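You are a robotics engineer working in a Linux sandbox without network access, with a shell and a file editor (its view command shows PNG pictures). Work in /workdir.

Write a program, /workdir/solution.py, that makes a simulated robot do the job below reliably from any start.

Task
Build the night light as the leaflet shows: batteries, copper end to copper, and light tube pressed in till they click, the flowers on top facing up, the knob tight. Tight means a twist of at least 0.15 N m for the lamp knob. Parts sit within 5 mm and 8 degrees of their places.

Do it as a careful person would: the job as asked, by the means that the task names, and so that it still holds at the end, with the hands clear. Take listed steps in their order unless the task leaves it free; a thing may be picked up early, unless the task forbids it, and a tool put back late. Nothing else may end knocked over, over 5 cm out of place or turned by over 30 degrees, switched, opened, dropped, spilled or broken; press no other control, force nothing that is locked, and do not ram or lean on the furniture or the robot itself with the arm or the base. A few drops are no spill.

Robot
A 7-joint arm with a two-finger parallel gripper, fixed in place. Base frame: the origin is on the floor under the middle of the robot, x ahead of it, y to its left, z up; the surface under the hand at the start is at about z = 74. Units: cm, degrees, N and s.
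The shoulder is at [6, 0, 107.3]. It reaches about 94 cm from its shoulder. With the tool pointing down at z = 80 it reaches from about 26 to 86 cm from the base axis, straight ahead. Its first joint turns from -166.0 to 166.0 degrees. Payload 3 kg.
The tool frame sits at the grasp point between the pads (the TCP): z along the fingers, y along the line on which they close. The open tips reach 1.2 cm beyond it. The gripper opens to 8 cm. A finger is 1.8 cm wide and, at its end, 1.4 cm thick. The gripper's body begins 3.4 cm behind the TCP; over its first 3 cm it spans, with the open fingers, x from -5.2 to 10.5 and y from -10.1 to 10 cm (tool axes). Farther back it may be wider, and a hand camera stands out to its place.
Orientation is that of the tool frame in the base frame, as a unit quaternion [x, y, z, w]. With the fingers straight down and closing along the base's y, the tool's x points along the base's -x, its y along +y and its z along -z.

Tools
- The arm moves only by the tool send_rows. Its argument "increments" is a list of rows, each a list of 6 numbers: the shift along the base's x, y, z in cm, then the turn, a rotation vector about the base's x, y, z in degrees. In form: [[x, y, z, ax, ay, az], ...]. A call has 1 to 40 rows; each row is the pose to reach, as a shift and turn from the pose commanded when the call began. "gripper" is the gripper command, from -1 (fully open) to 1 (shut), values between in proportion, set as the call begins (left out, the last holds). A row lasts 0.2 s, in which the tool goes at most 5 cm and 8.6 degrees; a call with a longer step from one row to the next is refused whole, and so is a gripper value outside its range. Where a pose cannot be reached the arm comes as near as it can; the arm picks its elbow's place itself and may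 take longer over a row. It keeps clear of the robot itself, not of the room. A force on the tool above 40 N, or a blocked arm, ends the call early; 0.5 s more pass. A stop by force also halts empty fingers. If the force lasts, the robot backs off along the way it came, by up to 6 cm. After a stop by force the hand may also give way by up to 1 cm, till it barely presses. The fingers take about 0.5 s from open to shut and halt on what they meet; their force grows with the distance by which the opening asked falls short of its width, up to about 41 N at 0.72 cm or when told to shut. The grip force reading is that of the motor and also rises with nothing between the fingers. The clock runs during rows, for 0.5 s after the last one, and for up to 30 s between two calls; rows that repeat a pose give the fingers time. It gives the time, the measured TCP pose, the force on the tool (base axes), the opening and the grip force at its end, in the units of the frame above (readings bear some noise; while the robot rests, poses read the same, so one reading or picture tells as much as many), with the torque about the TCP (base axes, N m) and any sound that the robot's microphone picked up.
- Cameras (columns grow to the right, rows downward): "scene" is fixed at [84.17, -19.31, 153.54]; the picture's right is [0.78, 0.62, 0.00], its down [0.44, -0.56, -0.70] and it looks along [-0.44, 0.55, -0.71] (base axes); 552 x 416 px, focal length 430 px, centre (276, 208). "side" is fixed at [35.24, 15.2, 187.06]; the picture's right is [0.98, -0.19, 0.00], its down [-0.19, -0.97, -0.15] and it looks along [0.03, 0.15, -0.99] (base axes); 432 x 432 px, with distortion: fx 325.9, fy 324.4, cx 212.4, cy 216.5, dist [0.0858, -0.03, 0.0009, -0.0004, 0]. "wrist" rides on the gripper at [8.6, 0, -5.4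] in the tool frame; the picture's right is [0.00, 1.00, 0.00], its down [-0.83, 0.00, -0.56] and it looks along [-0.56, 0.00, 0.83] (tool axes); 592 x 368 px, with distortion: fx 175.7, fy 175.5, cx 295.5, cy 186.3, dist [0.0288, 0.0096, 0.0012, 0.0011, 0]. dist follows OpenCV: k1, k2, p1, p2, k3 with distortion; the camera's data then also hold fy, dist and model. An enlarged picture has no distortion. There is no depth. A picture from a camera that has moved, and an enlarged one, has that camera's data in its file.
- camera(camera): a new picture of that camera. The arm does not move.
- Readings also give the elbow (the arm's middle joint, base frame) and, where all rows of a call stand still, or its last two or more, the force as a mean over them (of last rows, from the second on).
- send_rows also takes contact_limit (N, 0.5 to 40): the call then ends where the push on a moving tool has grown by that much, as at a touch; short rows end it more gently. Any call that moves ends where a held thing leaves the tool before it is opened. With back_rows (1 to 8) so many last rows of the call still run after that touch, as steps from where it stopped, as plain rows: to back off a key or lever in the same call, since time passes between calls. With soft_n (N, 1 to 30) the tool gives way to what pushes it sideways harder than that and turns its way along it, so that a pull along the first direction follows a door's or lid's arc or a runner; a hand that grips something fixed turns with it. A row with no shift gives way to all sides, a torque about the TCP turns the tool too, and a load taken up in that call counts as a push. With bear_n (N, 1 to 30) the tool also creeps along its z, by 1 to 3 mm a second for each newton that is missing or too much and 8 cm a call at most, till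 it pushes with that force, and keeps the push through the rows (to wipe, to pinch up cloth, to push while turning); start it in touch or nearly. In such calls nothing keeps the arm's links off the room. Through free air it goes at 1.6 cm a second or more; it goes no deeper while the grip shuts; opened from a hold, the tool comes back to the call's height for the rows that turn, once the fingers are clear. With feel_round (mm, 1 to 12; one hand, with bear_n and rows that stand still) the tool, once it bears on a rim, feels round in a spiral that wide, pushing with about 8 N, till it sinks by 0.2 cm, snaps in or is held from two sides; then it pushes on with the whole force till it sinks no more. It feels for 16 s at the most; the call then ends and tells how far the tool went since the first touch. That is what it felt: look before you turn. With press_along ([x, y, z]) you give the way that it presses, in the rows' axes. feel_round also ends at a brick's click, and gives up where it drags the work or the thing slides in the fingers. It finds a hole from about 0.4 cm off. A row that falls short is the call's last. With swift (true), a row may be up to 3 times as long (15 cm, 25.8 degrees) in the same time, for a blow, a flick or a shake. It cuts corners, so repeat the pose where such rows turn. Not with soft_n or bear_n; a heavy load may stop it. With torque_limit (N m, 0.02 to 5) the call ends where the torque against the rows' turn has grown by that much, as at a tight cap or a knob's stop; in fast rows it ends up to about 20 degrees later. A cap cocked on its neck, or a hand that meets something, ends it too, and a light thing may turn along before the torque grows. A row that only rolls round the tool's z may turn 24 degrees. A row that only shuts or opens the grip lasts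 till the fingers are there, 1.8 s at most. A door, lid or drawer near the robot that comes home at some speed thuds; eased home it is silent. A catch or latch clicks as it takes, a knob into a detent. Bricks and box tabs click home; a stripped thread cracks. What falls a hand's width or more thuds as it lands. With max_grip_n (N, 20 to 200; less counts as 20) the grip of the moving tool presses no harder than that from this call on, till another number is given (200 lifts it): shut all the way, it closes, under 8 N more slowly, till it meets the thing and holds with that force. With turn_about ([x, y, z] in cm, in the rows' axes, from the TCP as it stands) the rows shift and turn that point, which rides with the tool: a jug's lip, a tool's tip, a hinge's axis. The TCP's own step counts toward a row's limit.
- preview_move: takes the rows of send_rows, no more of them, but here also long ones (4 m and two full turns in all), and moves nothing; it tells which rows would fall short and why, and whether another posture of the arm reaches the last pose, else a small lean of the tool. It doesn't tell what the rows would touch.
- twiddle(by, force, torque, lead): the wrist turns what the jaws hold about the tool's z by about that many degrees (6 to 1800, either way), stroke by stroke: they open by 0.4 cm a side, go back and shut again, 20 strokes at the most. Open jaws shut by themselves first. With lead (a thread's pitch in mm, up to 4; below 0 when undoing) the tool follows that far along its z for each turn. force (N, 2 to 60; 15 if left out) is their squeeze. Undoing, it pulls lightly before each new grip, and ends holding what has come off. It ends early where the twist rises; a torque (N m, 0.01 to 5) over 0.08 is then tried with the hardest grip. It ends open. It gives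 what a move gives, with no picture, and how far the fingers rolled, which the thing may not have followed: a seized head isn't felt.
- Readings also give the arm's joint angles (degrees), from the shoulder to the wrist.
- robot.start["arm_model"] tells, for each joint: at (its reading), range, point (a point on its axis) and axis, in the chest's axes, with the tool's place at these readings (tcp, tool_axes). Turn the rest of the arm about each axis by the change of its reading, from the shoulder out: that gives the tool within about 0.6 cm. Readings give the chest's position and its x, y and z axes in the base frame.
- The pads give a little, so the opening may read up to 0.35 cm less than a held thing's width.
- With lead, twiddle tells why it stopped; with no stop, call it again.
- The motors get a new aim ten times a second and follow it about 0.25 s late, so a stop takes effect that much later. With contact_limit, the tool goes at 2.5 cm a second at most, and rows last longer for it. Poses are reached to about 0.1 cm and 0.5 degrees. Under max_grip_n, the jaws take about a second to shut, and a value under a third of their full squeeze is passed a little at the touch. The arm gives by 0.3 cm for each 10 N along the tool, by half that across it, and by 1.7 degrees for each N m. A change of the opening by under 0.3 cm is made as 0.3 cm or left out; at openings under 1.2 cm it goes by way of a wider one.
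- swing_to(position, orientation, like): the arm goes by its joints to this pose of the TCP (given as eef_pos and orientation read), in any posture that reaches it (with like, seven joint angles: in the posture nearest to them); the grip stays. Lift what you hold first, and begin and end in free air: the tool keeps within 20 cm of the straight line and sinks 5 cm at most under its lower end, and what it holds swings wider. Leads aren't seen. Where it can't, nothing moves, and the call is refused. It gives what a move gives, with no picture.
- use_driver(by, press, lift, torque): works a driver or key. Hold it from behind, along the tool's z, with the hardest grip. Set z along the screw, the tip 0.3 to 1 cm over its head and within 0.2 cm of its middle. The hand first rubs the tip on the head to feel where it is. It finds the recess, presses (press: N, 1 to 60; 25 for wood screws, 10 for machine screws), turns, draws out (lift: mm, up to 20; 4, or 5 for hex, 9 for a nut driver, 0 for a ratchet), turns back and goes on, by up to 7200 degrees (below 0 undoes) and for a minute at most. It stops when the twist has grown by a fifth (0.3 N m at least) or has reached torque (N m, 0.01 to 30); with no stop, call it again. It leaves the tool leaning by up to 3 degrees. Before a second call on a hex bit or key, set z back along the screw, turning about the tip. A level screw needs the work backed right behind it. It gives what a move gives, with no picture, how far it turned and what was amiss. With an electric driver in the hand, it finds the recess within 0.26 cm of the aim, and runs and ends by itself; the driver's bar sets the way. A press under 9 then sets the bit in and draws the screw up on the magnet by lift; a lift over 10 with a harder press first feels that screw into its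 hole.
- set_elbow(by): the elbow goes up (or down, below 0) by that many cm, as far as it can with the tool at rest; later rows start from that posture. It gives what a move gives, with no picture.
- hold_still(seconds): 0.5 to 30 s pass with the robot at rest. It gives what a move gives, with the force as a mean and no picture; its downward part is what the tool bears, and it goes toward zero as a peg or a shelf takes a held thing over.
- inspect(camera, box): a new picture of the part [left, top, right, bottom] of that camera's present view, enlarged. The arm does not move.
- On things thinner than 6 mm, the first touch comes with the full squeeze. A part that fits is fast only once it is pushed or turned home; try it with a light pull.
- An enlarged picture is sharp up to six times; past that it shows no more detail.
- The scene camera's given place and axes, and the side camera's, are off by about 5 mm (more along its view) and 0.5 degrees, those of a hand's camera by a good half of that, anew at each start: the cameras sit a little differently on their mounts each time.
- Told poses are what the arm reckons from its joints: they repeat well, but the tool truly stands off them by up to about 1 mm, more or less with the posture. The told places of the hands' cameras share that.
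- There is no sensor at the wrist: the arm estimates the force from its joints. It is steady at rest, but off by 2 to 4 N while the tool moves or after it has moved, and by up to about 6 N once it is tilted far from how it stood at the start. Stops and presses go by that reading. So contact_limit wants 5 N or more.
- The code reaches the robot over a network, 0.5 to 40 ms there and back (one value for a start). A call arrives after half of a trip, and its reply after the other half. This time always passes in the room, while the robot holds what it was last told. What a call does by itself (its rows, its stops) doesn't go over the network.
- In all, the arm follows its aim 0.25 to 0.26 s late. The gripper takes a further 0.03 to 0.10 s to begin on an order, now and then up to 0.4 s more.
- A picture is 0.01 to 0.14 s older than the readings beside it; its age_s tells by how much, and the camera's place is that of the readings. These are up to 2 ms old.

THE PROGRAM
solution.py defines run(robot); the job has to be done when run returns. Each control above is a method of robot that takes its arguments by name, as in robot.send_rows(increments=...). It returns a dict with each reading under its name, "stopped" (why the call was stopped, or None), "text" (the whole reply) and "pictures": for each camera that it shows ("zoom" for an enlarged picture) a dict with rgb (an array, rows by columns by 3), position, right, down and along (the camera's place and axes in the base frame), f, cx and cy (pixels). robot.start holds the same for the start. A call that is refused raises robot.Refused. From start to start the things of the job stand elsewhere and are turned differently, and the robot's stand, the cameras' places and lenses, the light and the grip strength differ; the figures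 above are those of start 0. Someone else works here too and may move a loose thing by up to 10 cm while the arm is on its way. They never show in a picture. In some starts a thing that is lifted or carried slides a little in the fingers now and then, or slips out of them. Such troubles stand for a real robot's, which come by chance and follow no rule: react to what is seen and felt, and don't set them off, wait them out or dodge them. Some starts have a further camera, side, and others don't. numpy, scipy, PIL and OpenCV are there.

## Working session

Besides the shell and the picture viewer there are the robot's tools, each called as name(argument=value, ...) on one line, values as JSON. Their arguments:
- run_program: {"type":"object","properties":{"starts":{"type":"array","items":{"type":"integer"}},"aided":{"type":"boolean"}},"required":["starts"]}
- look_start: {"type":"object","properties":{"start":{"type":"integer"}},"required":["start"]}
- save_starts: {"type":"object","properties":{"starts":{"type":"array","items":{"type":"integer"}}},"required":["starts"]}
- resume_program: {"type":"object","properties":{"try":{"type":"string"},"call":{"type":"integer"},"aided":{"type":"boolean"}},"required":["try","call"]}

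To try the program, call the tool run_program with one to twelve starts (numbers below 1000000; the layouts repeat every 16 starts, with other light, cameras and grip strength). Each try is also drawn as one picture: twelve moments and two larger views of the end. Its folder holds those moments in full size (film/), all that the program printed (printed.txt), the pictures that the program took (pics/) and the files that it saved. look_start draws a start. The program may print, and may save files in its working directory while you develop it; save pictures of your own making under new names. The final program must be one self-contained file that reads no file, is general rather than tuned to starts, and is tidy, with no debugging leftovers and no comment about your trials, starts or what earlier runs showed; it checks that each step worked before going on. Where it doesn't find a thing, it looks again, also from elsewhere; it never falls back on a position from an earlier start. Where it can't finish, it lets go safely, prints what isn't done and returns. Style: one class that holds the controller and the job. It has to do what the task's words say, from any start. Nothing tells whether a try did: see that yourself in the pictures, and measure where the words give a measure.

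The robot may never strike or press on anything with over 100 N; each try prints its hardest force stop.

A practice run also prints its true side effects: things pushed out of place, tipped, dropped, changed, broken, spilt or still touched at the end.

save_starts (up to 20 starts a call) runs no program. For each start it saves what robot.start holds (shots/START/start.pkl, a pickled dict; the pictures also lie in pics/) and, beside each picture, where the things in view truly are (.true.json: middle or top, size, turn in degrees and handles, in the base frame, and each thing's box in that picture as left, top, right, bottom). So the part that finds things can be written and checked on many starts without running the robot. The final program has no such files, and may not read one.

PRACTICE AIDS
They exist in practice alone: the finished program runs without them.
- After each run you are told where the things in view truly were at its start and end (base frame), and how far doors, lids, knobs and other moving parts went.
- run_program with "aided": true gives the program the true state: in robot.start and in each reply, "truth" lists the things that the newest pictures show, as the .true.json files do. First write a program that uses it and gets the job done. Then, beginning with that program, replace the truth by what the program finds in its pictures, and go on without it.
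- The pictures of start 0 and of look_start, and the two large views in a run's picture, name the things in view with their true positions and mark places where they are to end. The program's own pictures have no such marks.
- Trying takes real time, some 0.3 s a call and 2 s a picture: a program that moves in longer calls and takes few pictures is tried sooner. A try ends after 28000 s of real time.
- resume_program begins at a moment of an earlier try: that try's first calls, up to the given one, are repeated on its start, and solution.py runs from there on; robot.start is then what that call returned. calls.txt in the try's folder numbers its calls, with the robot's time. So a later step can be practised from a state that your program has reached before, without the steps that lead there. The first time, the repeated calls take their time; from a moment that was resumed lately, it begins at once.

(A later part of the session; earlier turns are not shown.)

```bash
cd /workdir; cat src/a_head.py src/b_parts.py
```

```text
"""Builds the night light: batteries, cover, light tube, five rings and discs, washer, knob.

Every part is found by its colour, measured by fitting its outline in enlarged pictures of the
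hand's camera, measured once more in the hand, and checked in its place before the next is fetched.
Lengths are cm, angles degrees, poses 4 x 4 matrices; a part's z is its axis of revolution.
"""
from itertools import chain, islice, product
from types import SimpleNamespace

import cv2
import numpy as np
from scipy.spatial.distance import cdist
from scipy.spatial.transform import Rotation

X, Y, Z = np.eye(3)
inv = np.linalg.inv

TABLE, MAT = 74.0, 74.8
SURE, PLAIN = 0.4, 0.62     # how sure a fit has to be to count, and to leave no doubt
KNOB_TORQUE = 0.25
STIFFNESS = 25.0            # of the arm, N per cm


# ---------------------------------------------------------------- geometry

def unit(v):
    v = np.asarray(v, float)
    return v / np.maximum(np.linalg.norm(v, axis=-1, keepdims=True), 1e-12)


def norm(v):
    return float(np.linalg.norm(v))


def angle(a, b):
    return float(np.degrees(np.arccos(np.clip(unit(a) @ unit(b), -1, 1))))


def heading(v):
    return float(np.degrees(np.arctan2(v[1], v[0])))


def turn(axis, degrees):
    return cv2.Rodrigues(unit(axis) * np.radians(degrees))[0]


def turn_onto(a, b):
    """The least rotation that takes the direction a to b."""
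    axis = np.cross(a, b)
    if norm(axis) < 1e-9:
        axis = np.cross(a, X if abs(unit(a)[0]) < 0.9 else Y)
    return turn(axis, angle(a, b))


def pose(rotation=None, place=(0, 0, 0)):
    T = np.eye(4)
    if rotation is not None:
        T[:3, :3] = rotation
    T[:3, 3] = place
    return T


def shifted(T, by):
    return pose(T[:3, :3], T[:3, 3] + by)


def nudged(T, x):
    """T shifted by x[:3] and turned by the rotation vector x[3:] (radians), in its own axes."""
    return T @ pose(cv2.Rodrigues(np.asarray(x[3:], float))[0], x[:3])


def carry(T, points):
    return np.asarray(points, float) @ T[:3, :3].T + T[:3, 3]


def circle(radius, height, count):
    a = np.linspace(0, 2 * np.pi, count, endpoint=False)
    return np.c_[radius * np.cos(a), radius * np.sin(a), np.full(count, height)]


def lattice(*sides):
    return np.array(list(product(*sides)), float)


def lines(segments, gap):
    """Points and tangents along straight edges."""
    runs = [np.linspace(a, b, int(norm(b - a) / gap) + 2) for a, b in np.array(segments, float)]
    return np.vstack(runs), np.vstack([np.tile(unit(run[1] - run[0]), (len(run), 1)) for run in runs])


def frame(y, z, place):
    """The pose with these y and z axes."""
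    return pose(np.column_stack([np.cross(y, z), y, z]), place)


def apart(A, B):
    """How far two poses are apart: the distance and the angle."""
    return norm(A[:3, 3] - B[:3, 3]), np.degrees(norm(cv2.Rodrigues(A[:3, :3] @ B[:3, :3].T)[0]))


def pointing_down(yaw):
    """The tool's axes with the fingers down and the hand's camera looking toward yaw."""
    return turn(Z, yaw) @ np.diag([-1.0, 1.0, -1.0])


# ---------------------------------------------------------------- the parts and the hand

def solid(*profile):
    """A solid of revolution. Corners are (radius, height, shows as a line), outer side going up."""
    corners = np.array(profile, float)
    rh = corners[:, :2]
    along = np.roll(rh, -1, axis=0) - rh
    low, high, radius = rh[:, 1].min(), rh[:, 1].max(), rh[:, 0].max()
    section = np.zeros((int((high - low) * 50) + 5, int(radius * 50) + 5), np.uint8)
    cv2.fillPoly(section, [np.round((rh - (0, low)) * 50 + (0, 2)).astype(np.int32)], 1)
    skin = [circle(r, h, max(1, int(9 * r))) for a, d in zip(rh, along)
            for r, h in a + np.outer(np.arange(0, 1, 0.7 / max(norm(d), 0.7)), d)]
    return SimpleNamespace(rh=rh, lined=corners[:, 2] > 0, normals=unit(np.c_[along[:, 1], -along[:, 0]]),
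                           low=low, high=high, radius=radius, skin=np.vstack(skin),
                           section=cv2.erode(section, np.ones((5, 5), np.uint8)))


RING = solid((0.85, -0.9, 1), (1.4, -0.88, 1), (1.4, 0.88, 1), (0.85, 0.9, 1), (0.75, 0.8, 1), (0.75, -0.8, 1))
BATTERY = solid((0, -2.5, 0), (0.7, -2.48, 1), (0.7, 0.9, 1), (0.7, 2.36, 1), (0, 2.38, 0))
COVER = solid((1.1, 0, 0), (5.9, 0, 0), (5.9, 2.1, 0), (5.83, 2.26, 0), (5.6, 2.36, 0), (1.8, 2.7, 0),
              (1.79, 3.82, 1), (1.1, 3.84, 1))
TUBE = solid((0, -12.4, 0), (0.5, -12.4, 0), (0.5, -11.2, 0), (1.3, -11.2, 0), (1.3, -11.0, 1), (0.7, -11.0, 1),
             (0.7, -1.7, 1), (0.7, -0.5, 0), (0.38, 0, 1), (0, 0, 0))
DISC = solid((0.75, -0.06, 1), (6.0, -0.06, 1), (6.0, 0.06, 1), (0.75, 0.06, 1))
WASHER = solid((0.8, -0.1, 1), (1.5, -0.1, 1), (1.5, 0.1, 1), (0.8, 0.1, 1))
KNOB = solid((0.7, -1.0, 1), (1.39, -1.0, 1), (1.39, 0.85, 0), (1.3, 0.95, 1), (0, 0.95, 0), (0, 0.6, 0), (0.7, 0.6, 0))
FOOT = solid((0, 0, 0), (6.1, 0, 0), (6.1, 1.55, 0), (1.05, 1.6, 0), (1.05, 5.48, 1), (0.7, 5.5, 1), (0.53, 5.33, 1),
             (0.53, 4.2, 0), (0, 4.2, 0))

CLIP_EDGES = [((s * xa, ya, 1.8), (s * xb, yb, 1.8)) for s in (-1, 1) for xa, ya, xb, yb in (
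    (2.25, -2.7, 2.25, 2.7), (4.35, -2.7, 4.35, 2.7), (2.35, -2.82, 4.25, -2.82), (2.35, 2.82, 4.25, 2.82))]


def lies(level, *tilts):
    """Ways to lie, each a rotation and the level of the coloured spot; tilts are (degrees, directions)."""
    return [(turn(Z, 360 * k / count) @ turn(Y, tilt), level) for tilt, count in tilts for k in range(count)]


def band(radius, *heights):
    return np.vstack([circle(radius, h, 10) for h in heights])


def kind(shape, colours, radius, anchor, ways, patches, **rest):
    """A kind of part. It is spotted as a patch of these colours and radius, round the height anchor on its axis.

    patches are points that must show certain colours; a disc's back has the colour back. It may be off its ways to
    lie by tilt and spin. The pads take it at the height grip, where it is width wide, and reach depth beyond.
    two_faced parts fit either way up; one that slides lies free on the table.
    """
    return SimpleNamespace(**{**dict(shape=shape, colours=colours, radius=radius, anchor=anchor * Z, ways=ways,
                                     patches=patches, segments=(), tilt=10, spin=0.01, grip=0.0, depth=0.6,
                                     width=2 * shape.radius, two_faced=False, slides=False, back=None), **rest})


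RING_COLOURS = ("red", "orange", "yellow", "green", "blue")
KINDS = {
    "foot": kind(FOOT, "black", 5.8, 1.6, [(turn(Z, a), 75.6) for a in range(0, 360, 8)],
                 [(circle(5.4, 1.6, 24), "black"), (lattice((-3.6, -3, 3, 3.6), (-2.2, -1, 0, 1, 2.2), (1.8,)), "grey azure"),
                  (lattice((-3.3, 3.3), (3.3, 3.55, 3.8), (1.6,)), "red copper")],
                 segments=CLIP_EDGES, tilt=0.01, spin=6),
    "battery": kind(BATTERY, "azure", 0.9, -0.8, lies(75.4, (90, 24)),
                    [(band(0.3, -2, -1.2, -0.4, 0.3), "azure"), (band(0.3, 1.4, 2), "copper")], depth=0.25, slides=True),
    "cover": kind(COVER, "white", 5.6, 2.0, lies(76.7, (0, 1), (7, 4)), [(band(4, 2.3), "grey"), (band(5.3, 1.2), "grey")],
                  tilt=5, grip=3.3, depth=0.5, width=3.55),
    "tube": kind(TUBE, "brass", 0.8, -0.9, lies(86.6, (0, 1)) + lies(75.5, (93, 36)),
                 [(band(0.3, -0.5, -1.2), "brass copper"), (band(0.3, -3, -5, -7, -9), "grey")], tilt=3, grip=-3.1, width=1.4),
    "washer": kind(WASHER, "red", 1.4, 0, lies(75.9, (0, 1)) + lies(74.9, (0, 1)) + lies(75.4, (30, 4)),
                   [(circle(1.15, 0, 20), "red")], tilt=6, depth=0.45, two_faced=True),
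    "knob": kind(KNOB, "black", 1.4, 0, lies(75.7, (0, 1), (24, 4), (90, 6)), [(band(1.0, -0.6, 0.6), "black")],
                 grip=0.1, slides=True),
    "disc": kind(DISC, "red", 5.5, 0, lies(74.9, (0, 1), (10, 6)), [(band(5, 0), "red"), (band(2.5, 0), "red")],
                 tilt=4, depth=3.3, two_faced=True),
    "flower disc": kind(DISC, "black violet green", 5.5, 0, lies(74.9, (0, 1), (10, 6)),
                        [(band(5.5, 0), "black violet green")], tilt=4, depth=2.1, back="red"),
    **{f"{colour} ring": kind(RING, colour, 1.4, 0, lies(75.5, (0, 1), (24, 5), (90, 5)),
                              [(band(1.1, -0.6, 0.6), colour)], two_faced=True, slides=True) for colour in RING_COLOURS}}


def step(name, kind, height, rest=0.0):
    """A step of the leaflet: the part's place is at height over the foot's bottom; it first comes to rest above that."""
    return SimpleNamespace(name=name, sort=kind, kind=KINDS[kind], height=height, rest=rest)


STEPS = [step("first battery", "battery", 2.58, 0.8), step("second battery", "battery", 2.58, 0.8),
         step("cover", "cover", 1.6), step("tube", "tube", 16.75, 0.1),
         *(part for k, colour in enumerate(RING_COLOURS) for part in (
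             step(f"{colour} ring", f"{colour} ring", 6.66 + 1.92 * k),
             step(f"mirror disc {k + 1}", "disc", 7.62 + 1.92 * k) if k < 4 else step("flower disc", "flower disc", 15.3))),
         step("washer", "washer", 15.46), step("knob", "knob", 16.58, 0.8)]
STEP = {part.name: part for part in STEPS}
DISCS = [part.name for part in STEPS if part.kind.shape is DISC]


def lamp_kind(count):
    """The lamp as it shows after that many steps: its top wide part and what stands on that."""
    if count < 3:
        return KINDS["foot"]
    wide = max(i for i in range(count) if STEPS[i].kind.shape.radius > 5)
    base, top = STEPS[wide].kind, STEPS[wide].height + STEPS[wide].kind.shape.high
    if base.shape is COVER:
        profile = [(0, 0, 0), (6.1, 0, 0), (6.1, 1.55, 0)] + [(r, h + 1.6, r < 1.795) for r, h in COVER.rh[1:-1]]
    else:
        profile = [(0, top - 0.12, 0), (6, top - 0.12, 0), (6, top, 1)]
    for part in STEPS[wide + 1:count]:
        radius, height = (1.3, 5.75) if part.sort == "tube" else (part.kind.shape.radius, part.height + part.kind.shape.high)
        profile, top = profile + [(radius, top, 1), (radius, height, 1)], height
    if count == 3:
        profile += [(1.05, 5.45, 1), (1.05, 5.5, 1), (0.7, 5.5, 1), (0.53, 5.33, 1), (0.53, 4.2, 0), (0, 4.2, 0)]
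    elif top < 16:
        profile += [(0.7, top, 1), (0.7, max(15.05, top + 0.01), 1), (0.7, 16.25, 0), (0.38, 16.75, 1), (0, 16.75, 0)]
    else:
        profile += [(0, top, 0)]
    anchor = STEPS[wide].height + base.anchor[2]
    return kind(solid(*profile), base.colours, base.radius, anchor, lies(TABLE + anchor, (0, 1)),
                [(points + STEPS[wide].height * Z, colours) for points, colours in base.patches], tilt=0.01)


# The leaflet's board: its frame has its origin amid the lower edge, y up the page and z toward the reader.
LEAFLET = np.array([(-21, 0, -0.5), (21, 32.3, 0)])
LEAFLET_LEAN = turn(X, 55)
DISC_LEVEL, DISC_SPACING = 81.2, 5.6

# The hand's camera in the tool frame, as it is told; the true one is measured against the pads.
MOUNT = pose(np.array([[0, -0.8269, -0.5624], [1, 0, 0], [0, -0.5624, 0.8269]]), (8.6, 0, -5.43))

PAD_EDGES = [((0.875, 4.948, -0.5), (0.875, 4.948, 0.65)), ((0.875, 5.435, -0.5), (0.875, 5.435, 0.65)),
             ((0.8, 4.82, -0.63), (-0.7, 4.82, -0.63)), ((0.875, 4.85, 0.927), (0.875, 4.1, 0.907)),
             ((-0.875, 4.75, -0.605), (-0.875, 4.1, -0.605))]

FINGER = [((-0.9, 0, -0.6), (0.9, 1.47, 1.2)), ((-1.0, 0.9, -1.0), (1.0, 1.72, -0.6)),
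          ((-1.05, 0.9, -1.5), (1.05, 2.1, -1.0)), ((-1.2, 1.2, -3.4), (1.2, 2.7, -1.5))]
BODY = [((-2.2, -10.2, -6), (2.2, 10.2, -3.4)), ((-3.2, -10.3, -11.5), (3.2, 10.3, -6)),
        ((-5.4, -1.8, -8.5), (-3, 1.8, -4.5)), ((-4.6, -9.3, -16), (4.6, 10, -11)),
        ((3, -0.7, -10), (8, 0.7, -6.3)), ((7, -1.5, -8.6), (10.8, 1.5, -4.8))]


def bounds(shape):
    return np.array([(-shape.radius, -shape.radius, shape.low), (shape.radius, shape.radius, shape.high)])


def hand_boxes(width):
    """Boxes (low corner, high corner) in the tool frame: eight for the fingers, then the body's."""
    right = np.array(FINGER, float) + (0, width / 2, 0)
    left = np.sort(right * (1, -1, 1), axis=1)
    return np.concatenate([right, left, BODY])
```

```bash
cd /workdir; cat src/c_vision.py src/d_find.py
```

```text
# ---------------------------------------------------------------- pictures

def make_view(picture, fix, gain):
    """A picture with its camera; fix corrects the camera's told pose, gain its colour cast."""
    told = pose(np.column_stack([picture["right"], picture["down"], picture["along"]]), picture["position"])
    rgb = cv2.GaussianBlur(np.asarray(picture["rgb"], np.float32) / 255, (0, 0), 0.8)
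    rgb = np.clip(rgb * np.float32(gain), 0, 1)
    return SimpleNamespace(
        rgb=rgb, lab=cv2.cvtColor(rgb, cv2.COLOR_RGB2Lab),
        pose=told @ fix, told=told, screens=[], size=np.array(rgb.shape[1::-1]),
        f=np.array([picture["f"], picture.get("fy", picture["f"])]),
        centre=np.array([picture["cx"], picture["cy"]]) - 0.5,
        dist=np.asarray(picture.get("dist", np.zeros(5)), float))


def project(view, points):
    q = (np.asarray(points, float) - view.pose[:3, 3]) @ view.pose[:3, :3]
    xy = np.clip(q[..., :2] / np.maximum(q[..., 2:], 1e-3), -5, 5)
    if view.dist.any():
        k1, k2, p1, p2, k3 = view.dist
        x, y = xy[..., 0], xy[..., 1]
        r2 = x * x + y * y
        g = 1 + r2 * (k1 + r2 * (k2 + r2 * k3))
        xy = np.stack([x * g + 2 * p1 * x * y + p2 * (r2 + 2 * x * x),
                       y * g + p1 * (r2 + 2 * y * y) + 2 * p2 * x * y], axis=-1)
    return xy * view.f + view.centre


def rays(view, pixels):
    xy = (np.asarray(pixels, float).reshape(-1, 2) - view.centre) / view.f
    if view.dist.any():
        xy = cv2.undistortPoints(xy[:, None], np.eye(3), view.dist)[:, 0]
    return unit(np.c_[xy, np.ones(len(xy))] @ view.pose[:3, :3].T)


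def at_height(view, pixel, z):
    eye, ray = view.pose[:3, 3], rays(view, pixel)[0]
    return eye + ray * (z - eye[2]) / min(ray[2], -1e-3)


def pixels_per_cm(view, point):
    return view.f[0] / max((point - view.pose[:3, 3]) @ view.pose[:3, 2], 1.0)


def sample(image, pixels):
    p = np.asarray(pixels, np.float32)
    return cv2.remap(image, p[..., 0], p[..., 1], cv2.INTER_LINEAR, borderMode=cv2.BORDER_REPLICATE)


def in_sight(view, points):
    """Which points lie in the picture and aren't behind one of its screens (the hand, the leaflet)."""
    uv = project(view, points)
    seen = np.all((uv > 3) & (uv < view.size - 4), axis=-1)
    for T, boxes in view.screens:
        eye = carry(inv(T), view.pose[:3, 3])
        way = carry(inv(T), points) - eye + 1e-9
        for low, high in boxes:
            a, b = (low - eye) / way, (high - eye) / way
            enter, leave = np.minimum(a, b).max(-1), np.maximum(a, b).min(-1)
            seen &= ~((enter < leave) & (enter < 0.995) & (leave > 0))
    return seen


def colour_gain(picture):
    """The gains that make the pale things in a picture (floor, wall, paper, fingers) grey."""
    rgb, gain = np.asarray(picture["rgb"], float)[::3, ::3].reshape(-1, 3) + 1, np.ones(3)
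    for most in (0.28, 0.16, 0.1):
        top, least = (rgb * gain).max(1), (rgb * gain).min(1)
        pale = rgb[(top - least < most * top) & (top > 90) & (rgb.max(1) < 250)]
        if len(pale) > 200:
            gain = np.median(pale.mean(1, keepdims=True) / pale, axis=0)
    return gain


# hue from, hue to, saturation from, saturation to, value from, value to
COLOURS = {
    "red": (-22, 15, 0.2, 1, 0.12, 1), "orange": (15, 37, 0.54, 1, 0.2, 1), "yellow": (42, 72, 0.25, 1, 0.25, 1),
    "green": (90, 165, 0.2, 1, 0.1, 1), "blue": (214, 250, 0.33, 1, 0.1, 1), "azure": (192, 219, 0.38, 1, 0.15, 1),
    "copper": (10, 34, 0.45, 1, 0.2, 1), "brass": (35, 58, 0.5, 1, 0.15, 1), "wood": (20, 42, 0.2, 0.6, 0.2, 1),
    "black": (0, 360, 0, 0.4, 0, 0.4), "grey": (0, 360, 0, 0.2, 0.38, 1), "white": (0, 360, 0, 0.15, 0.5, 1),
    "violet": (255, 325, 0.12, 1, 0.25, 1)}


def coloured(view, pixels, colours):
    """1 where the picture has one of the colours at these pixels (rows by columns by 2)."""
    h, s, v = np.moveaxis(cv2.cvtColor(sample(view.rgb, pixels), cv2.COLOR_RGB2HSV), -1, 0)
    mask = np.zeros(h.shape, bool)
    for h0, h1, s0, s1, v0, v1 in (COLOURS[colour] for colour in colours.split()):
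        mask |= ((h - h0) % 360 <= h1 - h0) & (s >= s0) & (s <= s1) & (v >= v0) & (v <= v1)
    return mask.astype(np.float32)


def share(view, points, colours):
    """The share of the points in sight that have one of the colours, for each row of points."""
    rows = points.reshape(-1, *points.shape[-2:])
    seen = in_sight(view, rows)
    shares = (coloured(view, project(view, rows), colours) * seen).sum(1) / np.maximum(seen.sum(1), 0.3 * seen.shape[1])
    return shares.reshape(points.shape[:-2])


def spots(view, middle, half, colours, radius):
    """Places on the level of middle, best first, where a patch has the colours and its surround hasn't."""
    cell = max(half / 120, radius / 7)
    a = np.arange(-half, half, cell)
    grid = middle + np.stack([*np.meshgrid(a, a), np.zeros((len(a), len(a)))], axis=-1)
    mask = coloured(view, project(view, grid), colours) * in_sight(view, grid)
    a = cell * np.arange(-int((1.5 * radius + 2) / cell), int((1.5 * radius + 2) / cell) + 1)
    r = np.hypot(*np.meshgrid(a, a))
    core, rim = (r <= radius).astype(np.float32), ((r > 1.25 * radius + 0.9) & (r <= a[-1])).astype(np.float32)
    worth = cv2.filter2D(mask, -1, core / core.sum() - 1.3 * rim / rim.sum(), borderType=cv2.BORDER_CONSTANT)
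    found = []
    while len(found) < 5 and worth.max() > 0.22:
        peak = grid[np.unravel_index(worth.argmax(), worth.shape)]
        near = np.linalg.norm(grid - peak, axis=-1) < 2 * radius + 0.5
        found.append(grid[near & (worth > 0.85 * worth.max())].mean(0))
        worth[near] = 0
    return found


# ---------------------------------------------------------------- fitting outlines

def outline(shape, T, view):
    """Points and tangents, in the solid's frame, of the edges that it shows to the camera."""
    eye = carry(inv(T), view.pose[:3, 3])
    gap = max(0.13, shape.radius / 16)
    points, tangents = [], []
    for i, (r, h) in enumerate(shape.rh):
        if r > 0:
            out = circle(1, 0, int(np.clip(6.3 * r / gap, 30, 100)))
            before, after = (nr * (out @ eye - r) + nh * (eye[2] - h) > 0 for nr, nh in shape.normals[[i - 1, i]])
            out = out[(before != after) | (before & shape.lined[i])]
            points.append(out * r + h * Z)
            tangents.append(np.cross(Z, out))
        (nr, nh), (r2, h2) = shape.normals[i], shape.rh[(i + 1) % len(shape.rh)]
        cosine = (nr * r - nh * (eye[2] - h)) / (nr * np.hypot(*eye[:2]) + 1e-9)
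        if nr > 0.1 and abs(cosine) < 1 and h2 - h > 0.3:
            count = int(np.clip((h2 - h) / gap, 3, 40))
            s = (np.arange(count)[:, None] + 0.5) / count
            for a in np.arctan2(eye[1], eye[0]) + np.arccos(cosine) * np.array([-1, 1]):
                out = np.array([np.cos(a), np.sin(a), 0])
                start, end = out * r + h * Z, out * r2 + h2 * Z
                points.append(start + s * (end - start))
                tangents.append(np.tile(unit(end - start), (count, 1)))
    points, tangents = np.vstack(points), np.vstack(tangents)
    steps = np.geomspace(0.1, 2 * shape.radius + shape.high - shape.low, 24)
    walk = points[:, None] + steps[:, None] * unit(eye - points)[:, None]
    cells = np.stack([np.hypot(walk[..., 0], walk[..., 1]) * 50, (walk[..., 2] - shape.low) * 50 + 2], axis=-1)
    keep = ~sample(shape.section, cells).any(axis=1) & in_sight(view, carry(T, points))
    return points[keep], tangents[keep]


def snap(view, points, tangents, reach):
    """The picture's edge across each expected edge point: its pixel, its normal and its clearness."""
    uv = project(view, points)
    along = unit(project(view, points + 0.01 * tangents) - uv)
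    across = np.c_[-along[:, 1], along[:, 0]]
    steps = np.arange(-np.ceil(reach) - 2, np.ceil(reach) + 2.5)
    line = uv[:, None] + steps[:, None] * across[:, None]
    profile = sum(sample(view.lab, line + k * along[:, None]) for k in (-1.5, 0, 1.5)) / 3
    slope = np.linalg.norm(profile[:, 2:] - profile[:, :-2], axis=2)
    mid = slope[:, 1:-1]
    peak = (mid >= slope[:, :-2]) & (mid > slope[:, 2:])
    i, k = np.arange(len(uv)), (peak * mid / (mid + 8) * np.exp(-0.7 * (steps[2:-2] / reach) ** 2)).argmax(1)
    a, b, c = slope[i, k], slope[i, k + 1], slope[i, k + 2]
    offset = steps[k + 2] + np.clip(0.5 * (a - c) / np.minimum(a - 2 * b + c, -1e-6), -0.5, 0.5)
    return uv + offset[:, None] * across, across, peak[i, k] * b ** 2 / (b ** 2 + 9)


def fit(views, edges, start, spread, reach, rounds=8):
    """Moves a thing from the pose start till its edges lie on those of the views.

    edges(T, view) gives its edge points and tangents. spread is how far it may be off along and
    about its own axes, reach how far (cm) its edges may be. Returns the pose and the share of its
    edges that were met.
    """
    x, spread = np.zeros(6), np.r_[spread[:3], np.radians(spread[3:])]
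    for part in np.r_[np.linspace(0, 1, rounds - 1), 1]:
        T = nudged(start, x)
        trials = [nudged(start, x + 1e-3 * step) for step in np.diag(spread)]
        rows = []
        for view in views:
            points, tangents = edges(T, view)
            if len(points) < 8:
                continue
            world = carry(T, points)
            scale = pixels_per_cm(view, world.mean(0))
            close = max(1.5, 0.04 * scale)
            span = close * max(reach * scale / close, 1) ** (1 - part)
            found, across, clear = snap(view, world, tangents @ T[:3, :3].T, span)
            uv = project(view, world)
            slopes = [np.sum((project(view, carry(t, points)) - uv) * across, 1) * 1e3 for t in trials]
            rows.append(np.c_[np.column_stack(slopes) / span, np.sum((uv - found) * across, 1) / span, clear])
        if not rows:
            return start, 0.0
        rows = np.vstack(rows)
        J, miss, clear = rows[:, :6], rows[:, 6], rows[:, 7]
        step = np.zeros(6)
        for width in (1.0, 0.6, 0.4, 0.4):
            weight = clear / (1 + ((miss + J @ step) / width) ** 2) ** 2
            step = -np.linalg.solve(J.T @ (weight[:, None] * J) + np.eye(6), J.T @ (weight * miss) + x / spread)
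        x = x + step * spread
    return nudged(start, x), float(np.mean(clear * np.exp(-((miss + J @ step) / 0.8) ** 2)))


def best_fit(views, edges, starts, spread, reach):
    """The best of the fits from several starting poses."""
    rough = sorted((fit(views, edges, T, spread, reach, 6) for T in starts), key=lambda f: -f[1])
    return max((fit(views, edges, T, spread, reach / 2) for T, _ in rough[:3]), key=lambda f: f[1])


def edges_of(shape, offset=np.eye(4), segments=()):
    """The edge function of a solid that stands at offset in the fitted frame, and of further straight edges."""
    def edges(T, view):
        points, tangents = outline(shape, T @ offset, view)
        points, tangents = carry(offset, points), tangents @ offset[:3, :3].T
        if len(segments):
            more, along = lines(segments, 0.2)
            seen = in_sight(view, carry(T, more))
            points, tangents = np.vstack([points, more[seen]]), np.vstack([tangents, along[seen]])
        return points, tangents
    return edges




# ---------------------------------------------------------------- finding things

def camera_fix(view):
    """How the hand's camera truly sits, from a view of the open pads, and how well their edges were met."""
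    edges = np.array(PAD_EDGES)
    model = lines(carry(inv(MOUNT), np.vstack([edges, edges * (1, -1, 1)])), 0.06)
    starts = [nudged(view.told, [*by, 0, 0, 0]) for by in lattice((-0.3, 0, 0.3), (-0.3, 0, 0.3), (-0.6, 0, 0.6))]
    T, score = best_fit([view], lambda T, view: model, starts, [0.3, 0.3, 0.4, 0.2, 0.2, 0.2], 0.25)
    return inv(T) @ view.told, score


def colour_match(view, kind, T):
    """How well the part's colours show where they should; a disc that is seen edge-on shows none."""
    facing = unit(view.pose[:3, 3] - T[:3, 3]) @ T[:3, 2]
    if kind.shape is DISC and abs(facing) < 0.2:
        return 1.0
    shares = [share(view, carry(T, points), kind.back if kind.back and facing < 0 else colours) for points, colours in kind.patches]
    return float(np.mean(np.minimum(1.0, np.array(shares) / 0.6)) ** 2)


def spill(view, kind, T):
    """The share of the part's colour just outside its outline."""
    hull = cv2.convexHull(project(view, carry(T, kind.shape.skin)).astype(np.float32))[:, 0]
    around = np.vstack([hull + k * (np.roll(hull, 1, axis=0) - hull) for k in (0, 0.25, 0.5, 0.75)])
    around += unit(around - around.mean(0)) * 0.35 * pixels_per_cm(view, T[:3, 3])
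    return float(coloured(view, around[None], kind.colours).mean())


def measure(views, kind, starts, slack=0.5):
    """The part's pose near one of the starting poses, and how sure that is (0 to 1)."""
    spread = [slack, slack, slack, kind.tilt, kind.tilt, kind.spin]
    T, score = best_fit(views, edges_of(kind.shape, segments=kind.segments), starts, spread, slack * (0.8 + kind.radius / 6))
    return T, score * max(colour_match(view, kind, T) for view in views)


def recognise(view, kind, spot):
    """The pose of a part of this kind whose colour shows at the spot, and how sure that is."""
    ways, found = [(R, level) for R, level in kind.ways if abs(level - spot[2]) < 3], []
    for tried in (4, 1) if len(ways) > 12 else (12,):
        starts = [pose(R, at_height(view, project(view, spot), level) - R @ kind.anchor) for R, level in ways]
        starts.sort(key=lambda T: -sum(share(view, carry(T, points), colours) for points, colours in kind.patches))
        T, sure = measure([view], kind, starts[:tried])
        found.append((T, sure * (1 - 0.6 * spill(view, kind, T))))
        spot = carry(T, kind.anchor)
        if not 0.15 < sure < PLAIN:
            break
    return max(found, key=lambda f: f[1])


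def find_leaflet(view, foot):
    """The leaflet's board, which leans back behind the foot: no wood on it, and wood along its lower edges."""
    page = lattice(np.linspace(-20, 20, 9), (1, 6), (0,))
    around = np.vstack([lattice(np.linspace(-20, 20, 9), (-1.2,), (0,)), lattice((-22.2, 22.2), (1, 3, 5, 7), (0,))])
    poses = np.array([pose(turn(Z, heading(foot) - 90 + yaw), [*foot[:2], TABLE]) @ pose(LEAFLET_LEAN, (side, back, 0))
                      for yaw, side, back in product(range(-30, 31, 3), range(-24, 25, 2), np.arange(9, 30, 1.2))])
    on, beside = (points @ poses[:, :3, :3].transpose(0, 2, 1) + poses[:, None, :3, 3] for points in (page, around))
    worth = share(view, beside, "wood") * share(view, on, "grey black")
    return poses[worth.argmax()], float(worth.max())


def rack_discs(rack):
    """The five discs' poses; the rack's frame lies amid the mirror discs, with z toward the front."""
    return [rack @ pose(None, (1.5 - k) * DISC_SPACING * Z) for k in range(5)]


def find_rack(view, middle):
    """The rack's frame, from the red that its four mirror discs show, and how well they cover it."""
    pixels = np.stack(np.meshgrid(*(np.arange(n) for n in view.size)), axis=-1)
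    red = cv2.morphologyEx(coloured(view, pixels, "red").astype(np.uint8), cv2.MORPH_OPEN, np.ones((2, 2)))
    labels, stats = cv2.connectedComponentsWithStats(cv2.dilate(red, np.ones((15, 15))))[1:3]
    if len(stats) < 2:
        return None, 0.0
    red = (red > 0) & (labels == 1 + stats[1:, cv2.CC_STAT_AREA].argmax())
    centre, tried = at_height(view, pixels[red].mean(0), DISC_LEVEL), []
    for bearing in heading(middle) + np.arange(-60, 61, 4):
        rack = frame(Z, -turn(Z, bearing)[:, 0], centre)
        for _ in range(4):
            drawn = np.zeros(red.shape, np.uint8)
            for disc in rack_discs(rack)[:4]:
                cv2.fillPoly(drawn, [np.round(project(view, carry(disc, circle(6, 0, 24)))).astype(np.int32)], 1)
            if drawn.any():
                tried.append((rack, float((red & (drawn > 0)).sum() / (red | (drawn > 0)).sum())))
                rack = shifted(rack, centre - at_height(view, pixels[drawn > 0].mean(0), DISC_LEVEL))
    return max(tried, key=lambda t: t[1], default=(None, 0.0))


def rack_edges(rack, view):
    """The upper rims of the five discs, in the rack's frame."""
    rim = circle(6, 0, 60)
    rim = rim[rim[:, 1] > -1]
    points = np.vstack([carry(disc, rim) for disc in rack_discs(np.eye(4))])
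    seen = in_sight(view, carry(rack, points))
    return points[seen], np.tile(np.cross(Z, rim / 6), (5, 1))[seen]


def leaning(T):
    """Poses near T of a disc that stands in its slot: rolled along it, and leaning either way."""
    across = unit(T[:3, 2] * (1, 1, 0))
    along, foot = np.cross(Z, across), T[:3, 3] - 6 * unit(Z - T[:3, 2] * T[2, 2])
    for roll, lean in product((-2.4, -1.2, 0, 1.2, 2.4), (-16, -8, 0, 8, 16)):
        up = turn(along, lean) @ Z
        yield frame(up, turn(along, lean) @ across, foot + roll * along + 6 * up)


def rim_tangent(centre, side):
    """Where the hand's camera sees a held disc's rim end, and the rim's outward normal there (tool frame)."""
    way = (centre - MOUNT[:3, 3]) * (1, 0, 1)
    out = turn(Y, side * (90 + np.degrees(np.arcsin(6 / norm(way))))) @ unit(way)
    return centre + 6 * out, out


def rim_overshoot(view, tool, end, out):
    """How far beyond end the thin line of an edge-on rim runs, or None: it ends with its edges or its colour."""
    along, across = np.arange(-2.0, 1.2, 0.02), np.arange(-0.4, 0.4, 0.015)
    strip = sample(view.lab, project(view, carry(tool, end + along[:, None, None] * out + across[:, None] * Y)))
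    slope = np.linalg.norm(cv2.GaussianBlur(strip[:, 2:] - strip[:, :-2], (1, 5), 0), axis=2)
    slope = cv2.dilate(slope, np.ones((1, 3)))
    line = np.cumsum(np.clip(np.minimum(slope[:, 8:], slope[:, :-8]) / 1.2 - 1.3, -1, 0.6), axis=0)
    i, j = np.unravel_index(line.argmax(), line.shape)
    if line[i, j] < 0.3 * max(i + 1, 20) or i > len(along) - 8:
        return None
    middle = strip[:i + 8, j + 4:j + 7].mean(1)
    change = np.linalg.norm(middle[2:] - middle[:-2], axis=1)
    steps = [k for k in range(10, i + 3) if change[k] > max(5, 0.3 * change[10:].max()) and change[k] >= change[k:k + 3].max()]
    return along[steps[0] + 1] if steps else along[i] - 0.02
```

```bash
cd /workdir; cat src/e_arm.py src/f_plan.py
```

```text
# ---------------------------------------------------------------- the arm

def arm_of(start):
    model = start["arm_model"]
    chest = pose(np.transpose(start["chest axes"]), start["chest position"])
    axes = Rotation.from_matrix(np.transpose(model["tool_axes"])).as_matrix()
    return SimpleNamespace(at=np.array(model["at"]), range=np.array(model["range"]), points=carry(chest, model["point"]),
                           axes=unit(np.array(model["axis"]) @ chest[:3, :3].T), tool=chest @ pose(axes, model["tcp"]))


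def arm_at(arm, joints):
    """The tool's pose at these joint angles, and a point and the direction of each joint's axis."""
    turns = Rotation.from_rotvec(arm.axes * np.radians(joints - arm.at)[:, None]).as_matrix()
    R, t, points, axes = np.eye(3), np.zeros(3), np.zeros((7, 3)), np.zeros((7, 3))
    for i, step in enumerate(turns):
        points[i], axes[i] = R @ arm.points[i] + t, R @ arm.axes[i]
        R = R @ step
        t = points[i] - R @ arm.points[i]
    return pose(R, t) @ arm.tool, points, axes


def in_reach(arm, goal):
    """Whether the arm is long enough for the tool to have this pose."""
    shoulder, elbow, wrist = carry(inv(goal), arm.points[0]), arm.points[3], carry(inv(arm.tool), arm.points[5])
    length = norm(elbow - arm.points[0]) + norm(elbow - arm.points[5])
    return np.hypot(norm(shoulder[:2]) - norm(wrist[:2]), shoulder[2] - wrist[2]) < length - 0.6


def joints_for(arm, goal, joints=None):
    """Joint angles that reach goal with the elbow up and well within their ranges, or None."""
    if not in_reach(arm, goal):
        return None
    low, high = arm.range[:, 0] + 6, arm.range[:, 1] - 6
    low[3], high[3] = 42, min(high[3], 162)
    fresh = joints is None
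    if fresh:
        bearing = heading(goal[:3, 3] - 20 * goal[:3, 2] - arm.points[0])
        sideways = goal[:3, 2] @ turn(Z, bearing)[:, 1]
        joints = np.array([bearing, 25, 0, 105, 90 * sideways, 50 + 25 * abs(sideways), 0])
        T = arm_at(arm, joints)[0]
        across = turn_onto(T[:3, 2], goal[:3, 2]) @ T[:3, :2]
        joints[6] = (heading(goal[:3, 0] @ across) - low[6] + 22) % 360 + low[6] - 22
    joints = np.clip(joints, low, high)
    for _ in range(30):
        T, points, axes = arm_at(arm, joints)
        miss = np.r_[(goal[:3, 3] - T[:3, 3]) / 30, cv2.Rodrigues(goal[:3, :3] @ T[:3, :3].T)[0][:, 0]]
        if norm(miss) < 1e-3:
            return joints
        J = np.vstack([np.cross(axes, T[:3, 3] - points).T / 30, axes.T])
        free = np.where((joints <= low) | (joints >= high), 0.02, 1.0) * (1, 1, 0.15, 1, 1, 1, 1)
        step = free * (J.T @ np.linalg.solve((J * free) @ J.T + 1e-4 * np.eye(6), miss))
        joints = np.clip(joints + np.degrees(step) / max(1, 2.5 * norm(step)), low, high)
    return None


def arm_balls(arm, joints):
    """Middles and radii of balls that cover the forearm and the wrist."""
    tool, points, axes = arm_at(arm, joints)
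    elbow, wrist, forearm, side = points[3], points[5], axes[4], axes[5]
    links = [(elbow, wrist, 6.0), (wrist + 7.5 * side, wrist + 4 * side - 18 * forearm, 5.7),
             (wrist, carry(tool, -21 * Z), 5.7), (carry(tool, -25 * Z), carry(tool, -13 * Z), 5.2)]
    return np.vstack([np.c_[np.linspace(a, b, 6), np.full(6, radius)] for a, b, radius in links])


def strain(arm, joints):
    """How awkward a posture is: elbow aside, arm stretched, or a joint near its end."""
    spare = np.minimum(joints - arm.range[:, 0], arm.range[:, 1] - joints)
    return abs(joints[2]) / 20 + max(0, 62 - joints[3]) / 15 + np.maximum(0, 25 - spare).sum() / 15


# ---------------------------------------------------------------- room to move

def box_gap(points, T, boxes):
    """The least distance (5 at most) from the points to boxes that stand in the frame T; below 0 within them."""
    local = (points - T[:3, 3]) @ T[:3, :3]
    local = local[np.all((local > boxes[:, 0].min(0) - 5) & (local < boxes[:, 1].max(0) + 5), axis=1)]
    out = np.maximum(boxes[:, :1] - local, local - boxes[:, 1:])
    clear = np.maximum(out, 0)
    gap = np.sqrt(np.einsum("ijk,ijk->ij", clear, clear).min(initial=25))
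    return float(gap if gap > 0 else out.max(-1).min())


def part_gap(points, T, shape):
    """The least distance from the points to the cylinder round a part."""
    x, y, z = carry(inv(T), points).T
    beyond = np.maximum(np.maximum(shape.low - z, z - shape.high), 0)
    return float(np.hypot(np.maximum(np.hypot(x, y) - shape.radius, 0), beyond).min(initial=5))


def arm_gap(points, arm, joints):
    balls = arm_balls(arm, joints)
    return float(min((cdist(points, balls[:, :3]) - balls[:, 3]).min(initial=5), (balls[:, 2] - balls[:, 3]).min() - MAT))


def lowest(T, boxes):
    return float(T[2, 3] + (boxes * T[2, :3]).min(1).sum(1).min())


def within(points, place, distance):
    return points[np.linalg.norm(points - place, axis=1) < distance]


def hidden(points, tool, place):
    """Whether some of the points stand between the hand's camera and the place."""
    way = (tool @ MOUNT)[:3, 3] - place
    along = (points - place) @ unit(way)
    aside = np.linalg.norm(points - place - along[:, None] * unit(way), axis=1)
    return bool(np.any((along > 1.5) & (along < norm(way)) & (aside < 1.6)))


def backed(tool, by):
    return shifted(tool, -by * tool[:3, 2])


def span(kind, in_hand):
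    """How far the part keeps the pads apart, held by its faces or by its sides."""
    return kind.shape.high - kind.shape.low if abs(in_hand[1, 2]) > 0.7 else kind.width


def squared(kind, in_hand):
    """The part's pose in the tool frame once the pads have squared it and drawn it to their middle."""
    middle = carry(in_hand, kind.grip * Z)
    axis = np.sign(in_hand[1, 2]) * Y if abs(in_hand[1, 2]) > 0.7 else unit(in_hand[:3, 2] * (1, 0, 1))
    R = turn_onto(in_hand[:3, 2], axis) @ in_hand[:3, :3]
    return pose(R, middle * (1, 0, 1) - R @ (kind.grip * Z))


def grip_depth(kind):
    """How far beyond the TCP the gripped point of the part's axis lies."""
    return (kind.shape.radius if kind.shape is DISC else 0) + 1.2 - kind.depth


JITTERS = np.random.default_rng(0).uniform((-0.25, -0.15, -0.3, -0.05, -0.05, -0.09), (0.25, 0.15, 0, 0.05, 0.05, 0.09), (300, 6))


def grasps(kind, T):
    """Ways to take the part from above, the plainest first: how awkward each is, the tool's pose and its opening.

    In the awkward ones the closing pads tip the part a little, or push it to their middle.
    """
    axis, middle, ways = T[:3, 2], carry(T, kind.grip * Z), []
    if kind.shape is DISC or kind.shape is BATTERY:
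        level = unit(axis * (1, 1, 1 if kind.shape is DISC else 0.5))
        ways += [(abs(pitch) / 15, y, turn(y, pitch) @ unit(y * y[2] - Z)) for y in (level, -level) for pitch in range(-48, 49, 6)]
    if kind.shape is not DISC:
        up = axis if axis[2] > 0 else -axis
        across = unit(np.cross(up, Z)) if up[2] < 0.99 else T[:3, 0]
        for spin in range(0, 360, 10):
            y = turn(up, spin) @ across
            for pitch in range(-135, 136, 5):
                z = turn(y, pitch) @ -up
                if z[2] < -0.65:
                    ways.append((min(abs(pitch), angle(z, -Z) + 10) / 15 + 0.4 * (pitch % 10 + spin % 20 > 0), y, z))
    radius = kind.shape.radius if kind.shape is DISC else 0
    variants = list(product((0, -7, 7, -14, 14), (0, -2, 2)[:1 + 2 * kind.slides], (1.8, 0.8)))
    extras = [abs(roll) / 4 + 1.2 * abs(aside) + 0.8 * (spare < 1) for roll, aside, spare in variants]
    costs = np.add.outer([way[0] for way in ways], extras)
    for i, k in zip(*np.unravel_index(np.argsort(costs, axis=None), costs.shape)):
        (_, y, z), (roll, aside, spare) = ways[i], variants[k]
        tool, pivot = frame(y, z, middle + aside * y - grip_depth(kind) * z), middle - radius * Z
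        R = turn(tool[:3, 0], roll)
        tool = pose(R, pivot - R @ pivot) @ tool
        opening = span(kind, inv(tool) @ T) + 2 * abs(aside) + (4 * radius + 2) * np.sin(np.radians(abs(roll))) + spare
        if opening <= 8 and tool[2, 2] < -0.65:
            yield costs[i, k], tool, max(1.3, opening)


def berth(seats, entry, **rest):
    """Where a part may be put: poses that are all the same to it, and heights above them.

    At entry the part comes level with what stands round, at mouth it may meet a rim, and at rest it comes to rest.
    From highest down it may be let go, and if it sticks below enough it is in. The tool's z rises by steepest at most.
    """
    return SimpleNamespace(**{**dict(seats=seats, entry=entry, mouth=entry, rest=0.0, highest=0.3, enough=0.0, steepest=0.3), **rest})


def spun(T, two_faced=False, step=10):
    return [T @ pose(turn(Z, spin) @ turn(X, flip)) for flip in (0, 180)[:1 + two_faced] for spin in range(0, 360, step)]


def berth_in_lamp(part, lamp, built):
    """The part's place in the lamp; built are the poses of the parts that are there already."""
    if part.sort == "battery":
        clips = [side for side in (-1, 1) if not (built and built[0][0, 3] * side > 0)]
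        seats = [T for side in clips for T in spun(lamp @ pose(turn(X, -90), (3.3 * side, 0, part.height)), step=5)]
        return berth(seats, 3.6, mouth=1.6, rest=part.rest, highest=part.rest, steepest=-0.8)
    seats = spun(lamp @ pose(None, part.height * Z), part.kind.two_faced)
    entry = (5.5 if len(built) < 4 else 16.75) - part.kind.shape.low - part.height
    if len(built) < 4 or part.rest:
        return berth(seats, entry, rest=part.rest, highest=part.rest)
    return berth(seats, entry, highest=entry - 0.45, enough=entry - 1.2)


def berth_at_home(kind, home):
    """The slot, stand or peg that a part came in. A disc may reach its bottom early, having slid in the fingers."""
    seats = spun(home, kind.two_faced, 4)
    if kind.shape is DISC:
        return berth(seats, 1.6 + kind.depth, enough=kind.depth, steepest=-0.6)
    return berth(seats, 1.4, highest=0.6, enough=0.6)


def berth_on_table(kind, place, tilt):
    """A free place on the table, with the part's axis tilted from the upright by that much."""
    ways = [turn(Z, yaw) @ turn(Y, tilt) for yaw in range(0, 360, 45 if tilt else 360)]
    height = TABLE - (kind.shape.skin @ ways[0][2]).min()
    return berth([T for R in ways for T in spun(pose(R, [*place[:2], height]), kind.two_faced, 15)], 2.0, mouth=0.0, steepest=-0.6)
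```

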